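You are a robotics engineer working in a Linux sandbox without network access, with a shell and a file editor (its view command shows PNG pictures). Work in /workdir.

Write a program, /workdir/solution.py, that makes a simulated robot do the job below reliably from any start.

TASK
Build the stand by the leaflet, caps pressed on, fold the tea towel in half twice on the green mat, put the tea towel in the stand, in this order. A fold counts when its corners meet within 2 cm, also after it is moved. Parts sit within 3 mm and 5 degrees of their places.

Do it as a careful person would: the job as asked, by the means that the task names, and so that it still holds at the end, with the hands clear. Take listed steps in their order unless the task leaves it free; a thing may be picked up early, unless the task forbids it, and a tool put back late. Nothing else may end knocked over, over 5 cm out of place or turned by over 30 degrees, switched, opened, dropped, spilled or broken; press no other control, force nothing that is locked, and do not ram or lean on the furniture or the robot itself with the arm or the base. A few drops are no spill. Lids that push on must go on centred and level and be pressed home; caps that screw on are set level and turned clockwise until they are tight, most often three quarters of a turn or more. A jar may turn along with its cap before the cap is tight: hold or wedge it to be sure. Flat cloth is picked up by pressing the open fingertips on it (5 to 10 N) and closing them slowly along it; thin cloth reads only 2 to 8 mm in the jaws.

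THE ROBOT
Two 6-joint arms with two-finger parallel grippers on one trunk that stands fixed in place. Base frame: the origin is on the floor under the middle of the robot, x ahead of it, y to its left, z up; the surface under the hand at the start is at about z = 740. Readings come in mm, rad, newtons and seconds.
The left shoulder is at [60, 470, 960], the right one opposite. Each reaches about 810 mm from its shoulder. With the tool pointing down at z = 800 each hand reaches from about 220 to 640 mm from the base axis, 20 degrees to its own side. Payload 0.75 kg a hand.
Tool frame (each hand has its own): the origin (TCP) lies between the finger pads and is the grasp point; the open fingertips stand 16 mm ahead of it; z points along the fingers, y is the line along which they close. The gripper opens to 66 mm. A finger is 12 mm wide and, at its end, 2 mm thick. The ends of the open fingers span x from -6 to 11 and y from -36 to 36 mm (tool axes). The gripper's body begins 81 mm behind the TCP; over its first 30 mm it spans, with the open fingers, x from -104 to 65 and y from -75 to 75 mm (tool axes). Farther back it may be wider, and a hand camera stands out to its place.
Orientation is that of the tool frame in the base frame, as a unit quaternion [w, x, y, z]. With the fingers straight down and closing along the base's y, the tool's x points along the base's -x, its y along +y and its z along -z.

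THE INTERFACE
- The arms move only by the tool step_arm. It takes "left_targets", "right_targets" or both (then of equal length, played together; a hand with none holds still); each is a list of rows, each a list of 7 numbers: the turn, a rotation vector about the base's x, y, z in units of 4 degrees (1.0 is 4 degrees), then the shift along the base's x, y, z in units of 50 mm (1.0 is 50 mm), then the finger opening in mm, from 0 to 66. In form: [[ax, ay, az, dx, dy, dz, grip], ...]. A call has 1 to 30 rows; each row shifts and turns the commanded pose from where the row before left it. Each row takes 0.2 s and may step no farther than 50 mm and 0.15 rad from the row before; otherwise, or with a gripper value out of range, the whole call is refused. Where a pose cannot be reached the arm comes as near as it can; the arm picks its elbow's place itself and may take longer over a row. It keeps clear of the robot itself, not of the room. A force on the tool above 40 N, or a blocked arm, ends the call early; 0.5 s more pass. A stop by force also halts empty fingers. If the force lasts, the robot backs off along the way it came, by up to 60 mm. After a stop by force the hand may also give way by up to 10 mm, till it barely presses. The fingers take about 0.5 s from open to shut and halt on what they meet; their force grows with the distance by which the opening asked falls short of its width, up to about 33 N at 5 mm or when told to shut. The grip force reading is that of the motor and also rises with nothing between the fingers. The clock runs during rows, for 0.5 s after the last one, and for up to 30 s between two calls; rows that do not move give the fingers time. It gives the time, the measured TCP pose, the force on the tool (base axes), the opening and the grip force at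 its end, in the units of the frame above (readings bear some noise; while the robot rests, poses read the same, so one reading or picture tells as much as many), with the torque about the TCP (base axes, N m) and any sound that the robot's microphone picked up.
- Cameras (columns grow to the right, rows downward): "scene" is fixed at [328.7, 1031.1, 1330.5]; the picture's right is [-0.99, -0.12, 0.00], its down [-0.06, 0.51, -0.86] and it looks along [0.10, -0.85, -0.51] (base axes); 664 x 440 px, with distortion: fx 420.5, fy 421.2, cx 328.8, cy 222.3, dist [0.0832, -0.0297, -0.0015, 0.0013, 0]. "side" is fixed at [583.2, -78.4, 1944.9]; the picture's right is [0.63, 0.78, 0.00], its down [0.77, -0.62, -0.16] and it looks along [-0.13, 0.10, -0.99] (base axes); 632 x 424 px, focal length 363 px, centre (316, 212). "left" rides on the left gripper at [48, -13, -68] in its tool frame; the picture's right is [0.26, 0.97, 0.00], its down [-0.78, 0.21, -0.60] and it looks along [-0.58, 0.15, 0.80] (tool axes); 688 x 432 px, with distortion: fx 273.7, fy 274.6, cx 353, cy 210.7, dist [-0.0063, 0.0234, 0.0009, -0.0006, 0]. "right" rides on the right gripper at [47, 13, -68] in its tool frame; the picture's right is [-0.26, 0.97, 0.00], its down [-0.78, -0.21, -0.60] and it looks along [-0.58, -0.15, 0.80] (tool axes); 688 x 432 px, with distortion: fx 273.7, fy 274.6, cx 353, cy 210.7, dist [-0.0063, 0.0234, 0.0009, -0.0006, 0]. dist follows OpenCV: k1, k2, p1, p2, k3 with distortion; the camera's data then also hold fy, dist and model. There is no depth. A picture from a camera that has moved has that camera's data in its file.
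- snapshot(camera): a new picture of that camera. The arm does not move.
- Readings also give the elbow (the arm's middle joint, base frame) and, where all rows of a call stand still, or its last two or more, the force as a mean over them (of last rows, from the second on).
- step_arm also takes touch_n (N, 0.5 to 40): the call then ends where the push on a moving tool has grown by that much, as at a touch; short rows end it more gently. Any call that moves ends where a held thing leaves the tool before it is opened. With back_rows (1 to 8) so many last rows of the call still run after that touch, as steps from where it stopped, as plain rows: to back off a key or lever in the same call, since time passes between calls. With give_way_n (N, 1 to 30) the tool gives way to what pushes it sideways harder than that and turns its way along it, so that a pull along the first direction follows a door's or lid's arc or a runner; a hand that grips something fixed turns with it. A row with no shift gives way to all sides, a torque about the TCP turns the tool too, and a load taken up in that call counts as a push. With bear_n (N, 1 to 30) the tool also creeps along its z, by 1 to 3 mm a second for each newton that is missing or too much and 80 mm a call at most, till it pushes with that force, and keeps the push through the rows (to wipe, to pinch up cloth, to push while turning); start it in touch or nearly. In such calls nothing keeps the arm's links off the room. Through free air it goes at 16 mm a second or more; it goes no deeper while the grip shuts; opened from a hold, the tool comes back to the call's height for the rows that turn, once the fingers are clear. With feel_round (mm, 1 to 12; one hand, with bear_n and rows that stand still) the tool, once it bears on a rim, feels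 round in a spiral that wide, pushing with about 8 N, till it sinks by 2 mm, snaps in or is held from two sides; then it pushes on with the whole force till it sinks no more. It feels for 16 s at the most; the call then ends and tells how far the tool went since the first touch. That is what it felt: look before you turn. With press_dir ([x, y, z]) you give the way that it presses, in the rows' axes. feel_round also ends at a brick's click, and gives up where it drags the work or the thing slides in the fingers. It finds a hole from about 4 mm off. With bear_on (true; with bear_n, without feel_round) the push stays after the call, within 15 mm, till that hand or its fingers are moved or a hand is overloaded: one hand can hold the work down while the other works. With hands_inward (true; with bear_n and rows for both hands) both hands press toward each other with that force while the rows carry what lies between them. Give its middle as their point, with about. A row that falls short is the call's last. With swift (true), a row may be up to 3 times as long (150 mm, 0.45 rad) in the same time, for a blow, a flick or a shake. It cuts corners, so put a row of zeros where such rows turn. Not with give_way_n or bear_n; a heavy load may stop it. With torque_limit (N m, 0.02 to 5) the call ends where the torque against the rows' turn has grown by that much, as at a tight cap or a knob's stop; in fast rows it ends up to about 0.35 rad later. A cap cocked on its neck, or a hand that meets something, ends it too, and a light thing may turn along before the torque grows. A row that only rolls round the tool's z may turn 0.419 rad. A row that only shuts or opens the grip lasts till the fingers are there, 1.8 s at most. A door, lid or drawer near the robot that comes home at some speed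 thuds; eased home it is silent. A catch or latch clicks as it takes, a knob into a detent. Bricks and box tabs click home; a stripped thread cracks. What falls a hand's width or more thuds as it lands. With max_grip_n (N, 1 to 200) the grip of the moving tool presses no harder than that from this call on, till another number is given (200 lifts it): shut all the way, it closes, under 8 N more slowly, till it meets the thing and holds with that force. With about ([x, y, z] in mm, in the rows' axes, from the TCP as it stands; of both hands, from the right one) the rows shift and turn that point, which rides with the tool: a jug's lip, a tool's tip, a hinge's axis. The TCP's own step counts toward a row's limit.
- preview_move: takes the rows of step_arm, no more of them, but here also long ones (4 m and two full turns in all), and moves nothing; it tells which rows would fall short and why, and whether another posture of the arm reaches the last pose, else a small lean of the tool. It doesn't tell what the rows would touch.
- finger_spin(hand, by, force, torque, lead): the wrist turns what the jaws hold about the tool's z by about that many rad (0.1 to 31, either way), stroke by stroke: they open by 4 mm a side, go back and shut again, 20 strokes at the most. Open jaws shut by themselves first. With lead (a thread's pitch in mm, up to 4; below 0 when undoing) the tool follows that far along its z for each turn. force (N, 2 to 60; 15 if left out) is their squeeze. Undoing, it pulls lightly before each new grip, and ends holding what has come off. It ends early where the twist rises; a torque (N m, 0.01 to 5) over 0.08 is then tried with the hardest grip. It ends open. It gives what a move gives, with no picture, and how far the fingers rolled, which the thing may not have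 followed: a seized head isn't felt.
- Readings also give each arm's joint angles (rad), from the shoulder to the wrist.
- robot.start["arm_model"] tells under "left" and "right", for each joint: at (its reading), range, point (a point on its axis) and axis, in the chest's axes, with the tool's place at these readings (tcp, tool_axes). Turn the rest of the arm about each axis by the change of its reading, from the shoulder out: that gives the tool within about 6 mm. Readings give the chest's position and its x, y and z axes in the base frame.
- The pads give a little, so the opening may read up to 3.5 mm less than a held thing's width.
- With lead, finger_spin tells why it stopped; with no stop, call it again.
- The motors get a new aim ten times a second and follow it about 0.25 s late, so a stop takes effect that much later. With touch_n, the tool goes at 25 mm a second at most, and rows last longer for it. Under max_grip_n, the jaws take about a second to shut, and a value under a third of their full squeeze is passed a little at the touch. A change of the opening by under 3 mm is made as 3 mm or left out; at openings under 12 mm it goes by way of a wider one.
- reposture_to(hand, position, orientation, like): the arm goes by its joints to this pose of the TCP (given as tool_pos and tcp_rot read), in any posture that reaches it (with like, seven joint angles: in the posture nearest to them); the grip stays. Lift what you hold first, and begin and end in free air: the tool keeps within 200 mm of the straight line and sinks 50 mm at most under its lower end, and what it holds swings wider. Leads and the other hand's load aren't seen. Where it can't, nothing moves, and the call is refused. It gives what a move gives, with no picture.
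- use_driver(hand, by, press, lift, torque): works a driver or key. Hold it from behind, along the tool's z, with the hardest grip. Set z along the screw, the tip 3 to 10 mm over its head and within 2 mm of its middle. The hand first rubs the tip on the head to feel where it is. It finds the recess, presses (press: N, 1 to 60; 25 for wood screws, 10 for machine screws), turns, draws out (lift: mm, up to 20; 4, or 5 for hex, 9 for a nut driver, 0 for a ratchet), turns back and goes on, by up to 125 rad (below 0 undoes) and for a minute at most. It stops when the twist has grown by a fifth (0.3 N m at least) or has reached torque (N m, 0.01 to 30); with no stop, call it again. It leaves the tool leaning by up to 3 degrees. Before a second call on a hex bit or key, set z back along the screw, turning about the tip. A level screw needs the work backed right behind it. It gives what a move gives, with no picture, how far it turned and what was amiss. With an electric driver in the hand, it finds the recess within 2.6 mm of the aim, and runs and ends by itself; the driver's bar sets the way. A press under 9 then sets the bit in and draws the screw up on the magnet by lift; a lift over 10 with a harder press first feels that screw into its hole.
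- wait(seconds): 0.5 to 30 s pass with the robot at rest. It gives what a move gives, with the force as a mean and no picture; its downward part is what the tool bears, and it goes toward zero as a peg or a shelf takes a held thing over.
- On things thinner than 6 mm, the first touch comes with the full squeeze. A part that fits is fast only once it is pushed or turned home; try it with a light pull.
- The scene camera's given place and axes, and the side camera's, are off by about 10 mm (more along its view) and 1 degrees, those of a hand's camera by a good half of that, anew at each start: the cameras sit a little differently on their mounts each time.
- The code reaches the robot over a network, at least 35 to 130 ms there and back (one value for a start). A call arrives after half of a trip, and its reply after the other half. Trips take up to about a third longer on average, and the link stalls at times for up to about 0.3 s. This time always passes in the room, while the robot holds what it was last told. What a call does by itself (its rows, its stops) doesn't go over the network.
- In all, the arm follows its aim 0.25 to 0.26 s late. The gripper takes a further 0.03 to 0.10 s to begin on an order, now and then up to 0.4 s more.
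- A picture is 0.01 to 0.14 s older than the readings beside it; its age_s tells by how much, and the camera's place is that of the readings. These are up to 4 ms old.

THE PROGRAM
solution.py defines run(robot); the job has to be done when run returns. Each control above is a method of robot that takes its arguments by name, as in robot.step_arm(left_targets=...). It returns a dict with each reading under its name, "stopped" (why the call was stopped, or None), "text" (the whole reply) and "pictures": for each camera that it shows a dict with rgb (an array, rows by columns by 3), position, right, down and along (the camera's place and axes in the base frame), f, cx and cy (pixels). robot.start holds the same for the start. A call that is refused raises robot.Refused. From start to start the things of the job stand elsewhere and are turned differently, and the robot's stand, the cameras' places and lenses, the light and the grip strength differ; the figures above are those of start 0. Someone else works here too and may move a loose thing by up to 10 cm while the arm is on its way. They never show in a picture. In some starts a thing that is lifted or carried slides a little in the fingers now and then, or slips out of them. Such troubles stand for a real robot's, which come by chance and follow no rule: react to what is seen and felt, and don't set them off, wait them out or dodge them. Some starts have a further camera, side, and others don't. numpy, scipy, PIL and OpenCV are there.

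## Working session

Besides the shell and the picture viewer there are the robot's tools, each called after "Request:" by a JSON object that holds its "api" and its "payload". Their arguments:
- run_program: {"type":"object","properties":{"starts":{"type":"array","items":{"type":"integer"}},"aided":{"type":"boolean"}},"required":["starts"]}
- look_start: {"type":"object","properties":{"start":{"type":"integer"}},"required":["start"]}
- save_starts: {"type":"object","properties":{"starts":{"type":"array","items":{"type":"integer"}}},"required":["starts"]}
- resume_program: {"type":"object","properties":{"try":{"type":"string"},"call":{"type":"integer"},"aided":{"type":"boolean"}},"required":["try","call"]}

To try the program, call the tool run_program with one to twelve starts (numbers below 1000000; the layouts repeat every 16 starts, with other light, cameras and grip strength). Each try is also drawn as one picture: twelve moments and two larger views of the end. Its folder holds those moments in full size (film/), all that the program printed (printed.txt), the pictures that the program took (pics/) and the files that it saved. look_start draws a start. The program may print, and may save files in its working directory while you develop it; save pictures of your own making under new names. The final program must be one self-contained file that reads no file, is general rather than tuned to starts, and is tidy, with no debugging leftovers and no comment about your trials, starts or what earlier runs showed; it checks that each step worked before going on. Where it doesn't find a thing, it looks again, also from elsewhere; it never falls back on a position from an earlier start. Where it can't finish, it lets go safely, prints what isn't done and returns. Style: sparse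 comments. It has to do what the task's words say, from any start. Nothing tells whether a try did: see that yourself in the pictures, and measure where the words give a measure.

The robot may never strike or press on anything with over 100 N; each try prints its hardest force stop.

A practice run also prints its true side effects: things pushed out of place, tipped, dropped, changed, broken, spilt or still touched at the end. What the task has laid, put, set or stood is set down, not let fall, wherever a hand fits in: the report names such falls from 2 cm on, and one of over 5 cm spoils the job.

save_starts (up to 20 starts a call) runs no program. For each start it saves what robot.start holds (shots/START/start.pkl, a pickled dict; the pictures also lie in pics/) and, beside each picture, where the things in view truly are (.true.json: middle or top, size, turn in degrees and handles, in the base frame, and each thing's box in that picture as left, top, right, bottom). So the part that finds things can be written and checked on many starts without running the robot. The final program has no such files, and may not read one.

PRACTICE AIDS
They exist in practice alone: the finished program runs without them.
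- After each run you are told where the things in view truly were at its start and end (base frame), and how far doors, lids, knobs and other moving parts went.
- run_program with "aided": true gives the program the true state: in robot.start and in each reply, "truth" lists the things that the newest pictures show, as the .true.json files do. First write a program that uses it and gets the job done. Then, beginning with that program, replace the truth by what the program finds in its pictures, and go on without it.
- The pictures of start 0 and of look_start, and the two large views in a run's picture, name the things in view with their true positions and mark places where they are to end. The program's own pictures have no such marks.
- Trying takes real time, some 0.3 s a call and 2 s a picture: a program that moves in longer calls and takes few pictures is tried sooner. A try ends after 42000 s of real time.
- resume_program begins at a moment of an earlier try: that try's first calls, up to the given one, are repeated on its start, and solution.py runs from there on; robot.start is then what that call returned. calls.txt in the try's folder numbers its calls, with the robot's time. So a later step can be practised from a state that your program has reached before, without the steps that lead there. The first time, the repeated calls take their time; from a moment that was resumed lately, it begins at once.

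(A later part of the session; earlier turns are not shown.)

```bash
cd /workdir && for r in runs/045_*; do echo == $r; grep -v "shot\|settle\|^cal\|BAR\|board\|TAKE\|CORNER" $r/log.txt | grep -v "PEEK.*\(towel\|edge\|hang\)" | sed 's/ top \[.*//' | cut -c1-210; done
```

```text
== runs/045_start0
   STOP stopped in row 19 (right hand): the held thing left the tool; the commanded pose is now the measured one []
Traceback (most recent call last):
  File "solution.py", line 1838, in run
  File "solution.py", line 1290, in put
    self.travel(arm, *by_way_of, raised(tool, height - pose[2, 3]), raised(tool, 20), height=height + (tool - pose)[2, 3])
    ~~~~~~~~~~~^^^^^^^^^^^^^^^^^^^^^^^^^^^^^^^^^^^^^^^^^^^^^^^^^^^^^^^^^^^^^^^^^^^^^^^^^^^^^^^^^^^^^^^^^^^^^^^^^^^^^^^^^^^
  File "solution.py", line 1100, in travel
    self.move(arm, *over, *poses)
    ~~~~~~~~~^^^^^^^^^^^^^^^^^^^^
  File "solution.py", line 329, in move
    self.move_together({arm: path[1:]}, speed)
    ~~~~~~~~~~~~~~~~~~^^^^^^^^^^^^^^^^^^^^^^^^
  File "solution.py", line 336, in move_together
    raise Trouble(f'a move was stopped: {stopped}')
<run_path>.Trouble: a move was stopped: stopped in row 19 (right hand): the held thing left the tool; the commanded pose is now the measured one

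== runs/045_start2
TOWEL [489. -93. 741.] 16.0 0.77 home [406. -42. 741.]
TOWEL [411. -42. 741.] 4.0 0.88 home [406. -42. 741.]
PINCH left 5.0 4.2 [-6.9  7.5  9.2] [6.58 4.37 7.07]
PINCH right 0.0 4.3 [-6.8 -7.   9.3] [ 5.49 -7.8   7.1 ]
span 299.47 2.3 2.3
FAR edge [ 464.3   162.53  456.56 -238.91] [0.92 0.92] lower [ 4.3  -1.47  0.56 -3.91]
FAR edge [ 466.78  162.29  457.1  -237.68] [0.96 0.92] lower [ 5.78 -3.71  1.1  -3.68]
released [461.94 -37.69] -1.39 [ -4.07 -14.34   4.77] [-2.61 12.71  4.58]
PEEK 135 laid1 [[462,169,741],[455,-232,741],[459,-232,743],[459,162,743]] gaps [-3,-7,2] [4,0,2]
FOLD1 done 141
== runs/045_start7
TOWEL [ 408. -117.  741.] -14.0 0.77 home [390.   -71.74 741.  ]
TOWEL [393. -84. 741.] -4.0 0.78 home [390.   -71.74 741.  ]
PINCH left 25.0 2.7 [-4.8  7.2  6.9] [5.87 5.13 6.94]
PINCH right 0.0 2.7 [-4.6 -5.1 10. ] [ 6.26 -6.5   5.9 ]
span 301.06 2.7 2.7
FAR edge [ 412.75  139.85  417.78 -255.91] [0.82 0.94] lower [-4.25 -1.15 -2.22  0.09]
FAR edge [ 416.27  119.68  415.45 -254.42] [0.7 0.9] lower [ -2.73 -25.32  -3.55  -1.42]
released [415.86 -67.37] -0.12 [ -2.99 -12.19   4.2 ] [-1.19 12.08  3.17]
PEEK 138 laid1 [[420,143,741],[419,-257,741],[423,-263,743],[424,131,743]] gaps [4,-12,2] [4,-6,2]
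FOLD1 done 144
== runs/045_start9
TOWEL [519.  -9. 741.] 2.0 0.79 home [402.   0. 741.]
TOWEL [408.   0. 741.] 2.0 0.9 home [402.   0. 741.]
PINCH left 0.0 2.7 [-5.8  6.8  9.1] [6.26 6.19 7.63]
PINCH right 5.0 2.7 [-4.8 -5.7  8.5] [ 8.92 -8.78  7.86]
span 300.03 2.7 2.7
FAR edge [ 472.25  207.15  463.78 -192.69] [0.91 0.86] lower [ 0.25 -1.85 -3.22 -3.69]
FAR edge [ 476.74  209.71  462.45 -189.16] [0.98 0.9 ] lower [-1.26 -4.29 -3.55 -5.16]
released [469.59  10.27] -2.05 [ -3.19 -15.94   5.04] [-2.92 13.43  5.81]
PEEK 144 laid1 [[483,217,741],[465,-183,741],[467,-184,743],[479,209,743]] gaps [-4,-8,2] [2,-1,2]
FOLD1 done 150
```

```bash
cd /workdir && ls . src dev && wc -l src/*.py
```

```text
.:
dev
pics
runs
shots
solution.py
src
start0
view

dev:
_all.py
an1.py
an2.py
an3.py
an4.py
an5.py
ba.py
base0.py
build.py
cloth0.py
devtools.py
e10.py
e11.py
e12.py
e13.py
e14.py
e15.py
e16.py
e17.py
e18.py
e19.py
e2.py
e20.py
e21.py
e22.py
e23.py
e24.py
e25.py
e26.py
e27.py
e28.py
e3.py
e4.py
e5.py
e6.py
e7.py
e8.py
e9.py
h_towel_036.py
kin.py
lib.py
mont.py
summ.py
t1.py
t10.py
t11.py
t12.py
t13.py
t14.py
t15.py
t16.py
t2.py
t20.py
t21.py
t22.py
t23.py
t24.py
t25.py
t26.py
t27.py
t3.py
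t4.py
t5.py
t6.py
t7.py
t8.py
t9.py
tri.py

src:
a_geom.py
b_arm.py
c_shot.py
d_fit.py
e_find.py
f_hand.py
g_build.py
h_towel.py
  112 src/a_geom.py
  289 src/b_arm.py
  215 src/c_shot.py
  129 src/d_fit.py
  297 src/e_find.py
  121 src/f_hand.py
  358 src/g_build.py
  228 src/h_towel.py
 1749 total
```

```bash
cd /workdir && cat src/h_towel.py && cat dev/e26.py dev/e28.py dev/devtools.py
```

```text
# ---------------------------------------------------------------- the towel

P = dict(aside=12, ahead=18, roll=15, scoop2=54, hem2=50, roll2=8, scoop3=66, open3=45, x3=-92)  #dev
PINCH = 48.0
STAND_BOX = [list(itertools.product(np.linspace(-146, 146, 9), (-116, 116), (-12, 0)))]
BUILT_BOX = [list(itertools.product(np.linspace(-146, 146, 9), (-116, 116), (-12, WOOD_TOP)))]
HALF_WIDTH = 66.0


def over(arm, point, heading, pitch=0.0, roll=0.0):
    """The fingertips at point, the hand leaning as far as its reach asks for."""
    point = np.asarray(point, float)
    pose = frame(point, spin(toward(heading) * roll)) @ tip_pose(np.zeros(3), heading, pitch)
    return leaned(arm, pose, point, 0.12)


def tips(arm):
    return apply(arm.pose, TIP * UP)


class Folder(Builder):
    """Folds the towel and lays it in the stand."""

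    def cloth(self, shots):
        box = BUILT_BOX if self.built else STAND_BOX
        return ClothView([shot.without(box, self.stand) for shot in shots], self.mat)

    def look_over_mat(self, places, tag):
        shots = []
        for arm in self.arms:
            shots += [self.look(arm, np.array([x, self.mat[1, 3] + arm.side * 160, CLOTH]), 0, 340, 12, 8, tag) for x in places]
            self.rest(arm)
        return self.cloth(shots)

    def lane(self):
        """The y at which the open towel lies on the mat, clear of the stand."""
        return max(self.mat[1, 3] + np.clip(-self.mat[1, 3], -30, 30), apply(self.stand, STAND_BOX[0])[:, 1].max() + 230)

    def square_towel(self):
        """Slides the open towel until both of its far corners are in reach; returns its pose."""
        for attempt in range(3):
            towel, share = self.look_over_mat((310, 460, 600), 'towel').whole(TOWEL)
            home = frame([min(towel[0, 3], max(390, self.mat[0, 3] - 78)), self.lane(), CLOTH])
            say('TOWEL', towel[:3, 3], float(deg(bearing(towel[:, 0]))), float(share), 'home', home[:3, 3]); peek(self, 'towel')  #dev
            if share < 0.4:
                raise Trouble('the towel does not lie open')
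            spots = {arm: np.array([-65.0, arm.side * 140, 0]) for arm in self.arms}
            pulls = {arm: (apply(towel, spot), apply(home, spot)) for arm, spot in spots.items()}
            if attempt == 2 or max(norm(b - a) for a, b in pulls.values()) < 20:
                return towel
            self.drag(pulls, 0, 5)

    def pinch_corner(self, arm, towel):
        """Pinches up the far corner on the arm's side; returns the hand's pitch."""
        corner = towel @ frame([TOWEL[0], arm.side * TOWEL[1], 0])
        shot = self.look(arm, apply(corner, [-25, -arm.side * 25, 0]), 0, 210, 13, 12, 'corner')
        corner, share = self.cloth([shot]).corner(corner, arm.side, (50, 50), 40)
        say('CORNER', arm.name, corner[:3, 3], float(deg(bearing(corner[:, 0]))), float(share))  #dev
        if share < 0.6:
            raise Trouble('a corner of the towel is not where it was')
        heading, inward = bearing(corner[:, 0]), -arm.side * corner[:3, 1]
        end = apply(corner, [-P['ahead'], 0, 0]) + (P['aside'] + PINCH) * inward
        pitch = least_pitch(arm, end - 8 * corner[:3, 0], heading)
        end -= 18 * pitch * corner[:3, 0]
        start = end - (PINCH / 2 - 1) * inward
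        self.travel(arm, tip_pose(start + 70 * UP, heading, pitch), tip_pose(start + 9 * UP, heading, pitch), opening=PINCH)
        self.settle(arm, within=2)
        self.move(arm, tip_pose(start - 6 * UP, heading, pitch), speed=30)
        self.move_together({arm: [tip_pose(end - 6 * UP, heading, pitch)]}, speed=12, pressing=True, grips={arm: 0})
        self.jaws(arm, 0, 2)
        say('PINCH', arm.name, float(deg(pitch)), arm.opening, arm.force, (arm.pose - arm.goal)[:3, 3])  #dev
        self.move(arm, tip_pose(end + 14 * UP, heading, pitch), speed=60)
        if arm.opening < 1:
            raise Trouble(f'the {arm.name} hand missed the towel')
        return pitch

    def far_corners(self, edge, legs, reach, tag):
        """The corners at both ends of a far edge as each hand sees them from where it is, and how well."""
        found = [self.cloth([self.shoot(arm, tag)]).corner(edge @ frame([0, arm.side * TOWEL[1], 0]), arm.side, legs, reach, 6)
                 for arm in self.arms]
        corners, shares = np.array([corner[:3, 3] for corner, _ in found]), np.array([share for _, share in found])
        c = peek(self, tag); say('FAR', tag, corners[:, :2].ravel(), shares, *([] if c is None else ['lower', (corners - c[[0, 1]])[:, :2].ravel(), 'top', (corners - c[[3, 2]])[:, :2].ravel()]))  #dev
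        return corners, shares

    def fold_lengthwise(self):
        """Lifts the towel by its far corners, lays half of it toward the robot and the other half back over it."""
        towel = self.square_towel()
        pitches = {arm: self.pinch_corner(arm, towel) for arm in self.arms}
        span, length = norm((self.left.goal - self.right.goal)[:2, 3]), 2 * TOWEL[0] - P['ahead']
        edge = frame([self.mat[0, 3] - 12, self.lane() - 10, CLOTH])

        def both(*stops):
            """Each stop: where the held edge is, from where it is to end, its height and the added pitch and roll."""
            return {arm: [over(arm, apply(edge, [x - P['ahead'], arm.side * span / 2, height]), bearing(edge[:, 0]),
                               min(pitch + rad(lean), rad(38)), arm.side * rad(roll)) for x, height, lean, roll in stops]
                    for arm, pitch in pitches.items()}

        lift = both((95, length, 35, 0))
        self.move_together({arm: [shifted(arm.goal, [-40, 0, 120])] + lift[arm] for arm in self.arms}, speed=120)
        for _ in range(8):
            span += 8
            self.move_together(both((95, length, 35, 0)))
            reached = (tips(self.left) - tips(self.right))[1]
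            if span - reached > 4:
                break
        span = reached
        say('span', span, self.left.opening, self.right.opening); peek(self, 'hang')  #dev
        self.move_together(both((75, length - 70, 30, 0), (-20, 145, 15, 0), (-104, 140, 5, 0)), speed=80)
        edge = shifted(edge, [-8, 12, 0])
        stops = (-80, 80, 25, 0), (-35, 44, 35, 0)
        for look in range(4):
            self.move_together(both(*stops), speed=80)
            expected = apply(edge, [[0, TOWEL[1], 0], [0, -TOWEL[1], 0]])
            corners, shares = self.far_corners(edge, (16, 30), 40, 'edge')
            corners = np.where(shares[:, None] > 0.45, corners, expected + 6 * edge[:3, 0])
            edge = frame(corners.mean(0), rz(bearing(corners[0] - corners[1]) - np.pi / 2))
            if look and shares.min() > 0.45:
                break
            stops = (-10, 28, 28, 0),
        self.move_together(both((0, 24, 5, P['roll']), (1, 8, 0, P['roll'] / 2)), speed=60)
        for arm in self.arms: self.shoot(arm, 'low')  #dev
        self.move_together(both((1, -2, 0, 0)), speed=30)
        span += 54
        self.move_together(both((1, -2, 0, 0)), speed=20, pressing=True, grips=dict.fromkeys(self.arms, PINCH))
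        say('released', edge[:2, 3], float(deg(bearing(edge[:, 0]))), *[(arm.pose - arm.goal)[:3, 3] for arm in self.arms])  #dev
        self.move_together({arm: [raised(arm.pose, 15), leaned(arm, raised(arm.goal, 130))] for arm in self.arms}, speed=80)
        peek(self, 'laid1')  #dev
        return edge

    def measure_end(self, arm, guess, heading, tilt=12):
        """The end of the folded towel near guess, with x pointing out of it, going by its far corner."""
        side = np.sign(guess[0, 1])
        shot = self.look(arm, apply(guess, [-15, 20 * side, 0]), heading, 250, 13, tilt, 'end')
        corner, share = self.cloth([shot]).corner(guess @ frame([0, side * HALF_WIDTH, 0]), side, (110, 70), 45)
        say('END', arm.name, corner[:3, 3], float(deg(bearing(corner[:, 0]))), float(share)); peek(self, 'end')  #dev
        if share < 0.4:
            raise Trouble('an end of the towel is not where it was')
        return corner @ frame([0, -side * HALF_WIDTH, 0])

    def scoop(self, arm, end, opening, layers):
        """Gathers all layers at an end: one finger pins them and the other sweeps in along the mat. Returns the grip's place."""
        inward, heading = -end[:3, 0], handy(arm, end[:3, 3], bearing(end[:, 1]))
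        spot = end[:3, 3] + (opening - 6) * inward + (layers - 1) * UP
        tilt = spin(np.cross(inward, UP) * np.arctan2(layers, opening))
        pitch = least_pitch(arm, spot, heading)

        def pose(width, height):
            upright = tip_pose(-width / 2 * inward, heading, pitch)
            return frame(spot + height * UP, tilt) @ upright

        self.travel(arm, pose(opening, 70), pose(opening, 9), opening=opening)
        self.settle(arm, within=2)
        self.move(arm, pose(opening, -7.5), speed=30)
        self.shoot(arm, 'onend')  #dev
        say('   on end', apply(inverse(end), tips(arm)))  #dev
        self.follow({arm: [pose(0, -7.5)]}, speed=12, pressing=True, grips={arm: 0})
        self.jaws(arm, 0, 2)
        say('SCOOP', arm.name, float(deg(pitch)), arm.opening, arm.force, apply(inverse(end), tips(arm))); peek(self, 'scooped')  #dev
        spot = at_height(tips(arm), CLOTH)
        self.move(arm, over(arm, spot + 25 * UP, heading), speed=60)
        if arm.opening < 1:
            raise Trouble(f'the {arm.name} hand missed the towel')
        return spot

    def pin_and_open(self, arm, pose, finger, opening):
        """Opens the hand while one finger (1 or -1, along the tool's y) stays where it is."""
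        self.follow({arm: [shifted(pose, -finger * opening / 2 * pose[:3, 1])]}, speed=20, pressing=True, grips={arm: opening})
        self.jaws(arm, opening, 3)

    def fold_across(self, edge):
        """The left hand lays the left end on the right one, which the right hand watches."""
        arm = self.left
        left, right = (edge @ frame([-HALF_WIDTH, side * TOWEL[1], 0], rz(side * np.pi / 2)) for side in (1, -1))
        self.rest(self.right)
        left = self.measure_end(arm, left, 0)
        grip = self.scoop(arm, left, P['scoop2'], 2)
        aside = apply(inverse(left), grip)[1]
        pull = max(min(self.mat[1, 3] + 25, -50) - right[1, 3], 0) * edge[:3, 1]
        grip, right, heading = grip + pull, shifted(right, pull), bearing(edge[:, 0])

        def path(*stops):
            target = apply(right, [-P['hem2'], -aside, 0])
            return [over(arm, grip + share * (target - grip) + height * UP, heading, roll=-rad(roll)) for share, height, roll in stops]

        self.move(arm, over(arm, grip + 35 * UP, heading), speed=60)
        self.move(arm, *path((0.25, 115, 0), (0.5, 160, 0), (0.7, 125, 0)), speed=80)
        right = self.measure_end(self.right, right, 1.2, 30)
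        self.rest(self.right)
        heading = bearing(right[:, 1])
        self.move(arm, *path((0.9, 60, P['roll2']), (1, 22, P['roll2']), (1, 12, P['roll2'])), speed=60)
        self.settle(arm, within=2, tries=3)
        self.move(arm, *path((1, 0, P['roll2'])), speed=30)
        say('   pinned', apply(inverse(right), tips(arm)), arm.force, deg(np.arcsin(arm.pose[2, :2]))); peek(self, 'laid')  #dev
        self.pin_and_open(arm, arm.goal, 1, OPEN)
        peek(self, 'opened')  #dev
        self.move(arm, raised(arm.pose, 15), leaned(arm, raised(arm.goal, 90)), speed=60)
        self.rest(arm)
        peek(self, 'fold2')  #dev
        return right

    def stow(self, end):
        """Carries the folded towel by its open end and lays it in the stand, from the board toward the robot."""
        arm = self.right
        end = self.measure_end(arm, end, 0)
        self.look(arm, apply(end, [-100, 0, 0]), 0, 300, 13, 10, 'folded')  #dev
        grip = self.scoop(arm, end, P['scoop3'], 4)
        hem, heading, inward = P['scoop3'] - 6, heading_of(arm.goal), -end[:3, 0]
        hang = 2 * FOLDED[1] - hem
        self.move(arm, *[over(arm, grip + share * hang * inward + height * UP, heading)
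                         for share, height in ((0.4, 0.65 * hang), (0.8, hang), (0.8, hang + 95))], speed=80)
        peek(self, 'hung')  #dev
        heading = bearing(self.stand[:, 0]) - np.pi / 2

        def pose(x, height):
            return over(arm, apply(self.stand, [P['x3'] + hem + x, 0, height]), heading)

        self.move(arm, pose(hang - 15, hang + 85), speed=80)
        self.jaws(arm, 0, 5)
        peek(self, 'above')  #dev
        self.move(arm, pose(hang - 15, hang + 8), pose(hang - 25, hang - 15), pose(35, 45), pose(0, 16), pose(0, 6), speed=50)
        peek(self, 'down')  #dev
        self.pin_and_open(arm, arm.goal, 1, P['open3'])
        self.move(arm, raised(arm.goal, 130), speed=60)
        self.rest(arm)
        c = peek(self, 'stowed'); say('STOWED', *([] if c is None else [apply(inverse(self.stand), c).round().tolist()]))  #dev
        self.look(arm, self.stand[:3, 3], 0, 330, 13, 10, 'stowed')  #dev
def run(robot):
    try:
        job = Folder(robot)
        job.prepare()
        job.park_board(job.survey_stand())
        job.rest(job.right)
        edge = job.fold_lengthwise()
        for arm in job.arms:
            job.look(arm, apply(edge, [-40, arm.side * 170, 0]), 0, 260, 13, 12, 'strip')
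            job.rest(arm)
        say('FOLD1 done', job.calls); keep('edge', edge)
    except Exception:
        say(traceback.format_exc())
def run(robot):
    try:
        job = resumed_cloth(Folder, robot, '042_start12')
        job.rest(job.right)
        arm = job.left
        def rub(spot, by, depth, opening, heading=0):
            spot, by = at_height(spot, CLOTH + 2), np.r_[by, 0]
            job.travel(arm, tip_pose(spot + 40 * UP, heading), tip_pose(spot + 9 * UP, heading), opening=opening, height=800)
            job.settle(arm, within=2)
            job.move(arm, tip_pose(spot - depth * UP, heading), speed=30)
            a, f = arm.pose, arm.force
            job.move_together({arm: [tip_pose(spot + by - depth * UP, heading)]}, speed=20, pressing=True)
            say('RUB', by, depth, opening, 'moved', (arm.pose - a)[:3, 3], 'z', apply(a, TIP * UP)[2], apply(arm.pose, TIP * UP)[2], f, arm.force)
            job.move(arm, raised(arm.pose, 15), raised(arm.goal, 50), speed=60)
        c = peek(job, 'start')
        for at, by, depth, opening, heading in [((-60, -45), (-15 * k, 0), d, o, 0) for d, o in ((2, 0), (0, 40), (5, 40), (2, 66)) for k in (1, -1)]:
            rub(c[3] + [*at, 0], by, depth, opening, heading)
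            d = peek(job, 'rub')
            say('   MOVED LL LR UR UL', (d - c)[:, :2].ravel(), d[:, 2]); c = d
    except Exception:
        say(traceback.format_exc())
def load_cal(rig, run):
    with open(f'/workdir/runs/{run}/log.pkl', 'rb') as f:
        while True:
            try: e = pickle.load(f)
            except Exception: break
            if e[0] == 'shot':
                arm = getattr(rig, e[3]); arm.errors = e[5]; arm.mount = e[6]
    for arm in rig.arms: arm.goal = arm.pose

def peek(rig, tag, cams=('scene',)):
    for c in cams:
        r = rig.robot.snapshot(camera=c); rig.calls += 1
        keep('peek', tag, c, r['pictures'][c]['rgb'])
    rig.truth = r.get('truth')
    for t in rig.truth or []:
        if t['name'] == 'tea towel':
            c = np.array(t['own_corners'])
            f = lambda v: str(np.round(v).astype(int).tolist()).replace(' ', '')
            say('PEEK', rig.calls, tag, f(c), 'gaps', f(c[3] - c[0]), f(c[2] - c[1]), *(['second', f(c[0] - c[1]), f(c[3] - c[2]), 'worst', round(max(norm(a - b) for a in c for b in c))] if norm(c[0] - c[1]) < 100 else []))
            return np.array(t['own_corners'])

def rest_pose(arm):
    return tool_pose(arm.shoulder + [260, 0, 40], 0)

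def resumed(robot, s, cal):
    now = robot.start
    class R:
        start = pickle.load(open(f'/workdir/shots/{s}/start.pkl', 'rb'))
    rig = Rig(R); rig.robot = robot
    rig.note(robot.wait(seconds=0.5)); load_cal(rig, cal)
    for arm in rig.arms:
        arm.aim = arm.read.copy()
        arm.grip = 0 if arm.opening < 12 else min(66, arm.opening)
    return rig

def run_number():
    import os
    return int(os.path.basename(os.getcwd()).split('_')[0])

def log_of(run):
    out = []
    with open(f'/workdir/runs/{run}/log.pkl', 'rb') as f:
        while True:
            try: out.append(pickle.load(f))
            except Exception: return out

def resumed_job(cls, robot, runs, built=None):
    """runs: the chain of runs; the first holds the calibration."""
    class R:
        start = pickle.load(open(f'/workdir/shots/{int(runs[0].split("start")[1]) % 16}/start.pkl', 'rb'))
    job = cls(R); job.robot = robot
    job.note(robot.wait(seconds=0.5)); load_cal(job, runs[0])
    E = log_of(runs[0])
    for arm in job.arms:
        arm.aim = arm.read.copy(); arm.grip = 0 if arm.opening < 25 else min(66, arm.opening)
        o, arm.opening = arm.opening, 66
        balance(arm, [Shot(e[4], arm) for e in E if e[0] == 'shot' and e[2] == 'cal' and e[3] == arm.name], MIDDLE); arm.opening = o
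    E = [e for run in runs for e in log_of(run) if e[0] == 'stand' and (built is None or e[3] <= built)]
    job.stand, job.built = E[-1][2], LEAFLET[:E[-1][3]]
    job.board = raised(job.stand @ frame([0, -190, 0]), TABLE - BASE)
    for arm in job.arms: job.resync(arm, raised(arm.pose, 5))
    return job

def resumed_cloth(cls, robot, run):
    class R:
        start = pickle.load(open(f'/workdir/shots/{int(run.split("start")[1]) % 16}/start.pkl', 'rb'))
    job = cls(R); job.robot = robot
    job.note(robot.wait(seconds=0.5)); load_cal(job, run)
    E = [e for e in log_of(run) if e[0] == 'shot']
    now = {arm: arm.opening for arm in job.arms}
    for arm in job.arms: arm.opening = 66
    get = lambda tag: [Shot(e[4], getattr(job, e[3])) for e in E if e[2] == tag]
    for arm in job.arms: balance(arm, get('cal'), MIDDLE)
    job.mat = find_mat(get('cal'))
    job.stand, _ = find_stand([s for s in get('survey') if s.arm is job.right][:2], *RIGHT_SIDE)
    for arm in job.arms:
        arm.opening = now[arm]
        arm.aim = arm.read.copy(); arm.grip = 0 if arm.opening < 25 else min(66, arm.opening)
        job.resync(arm, raised(arm.pose, 5))
    return job
```

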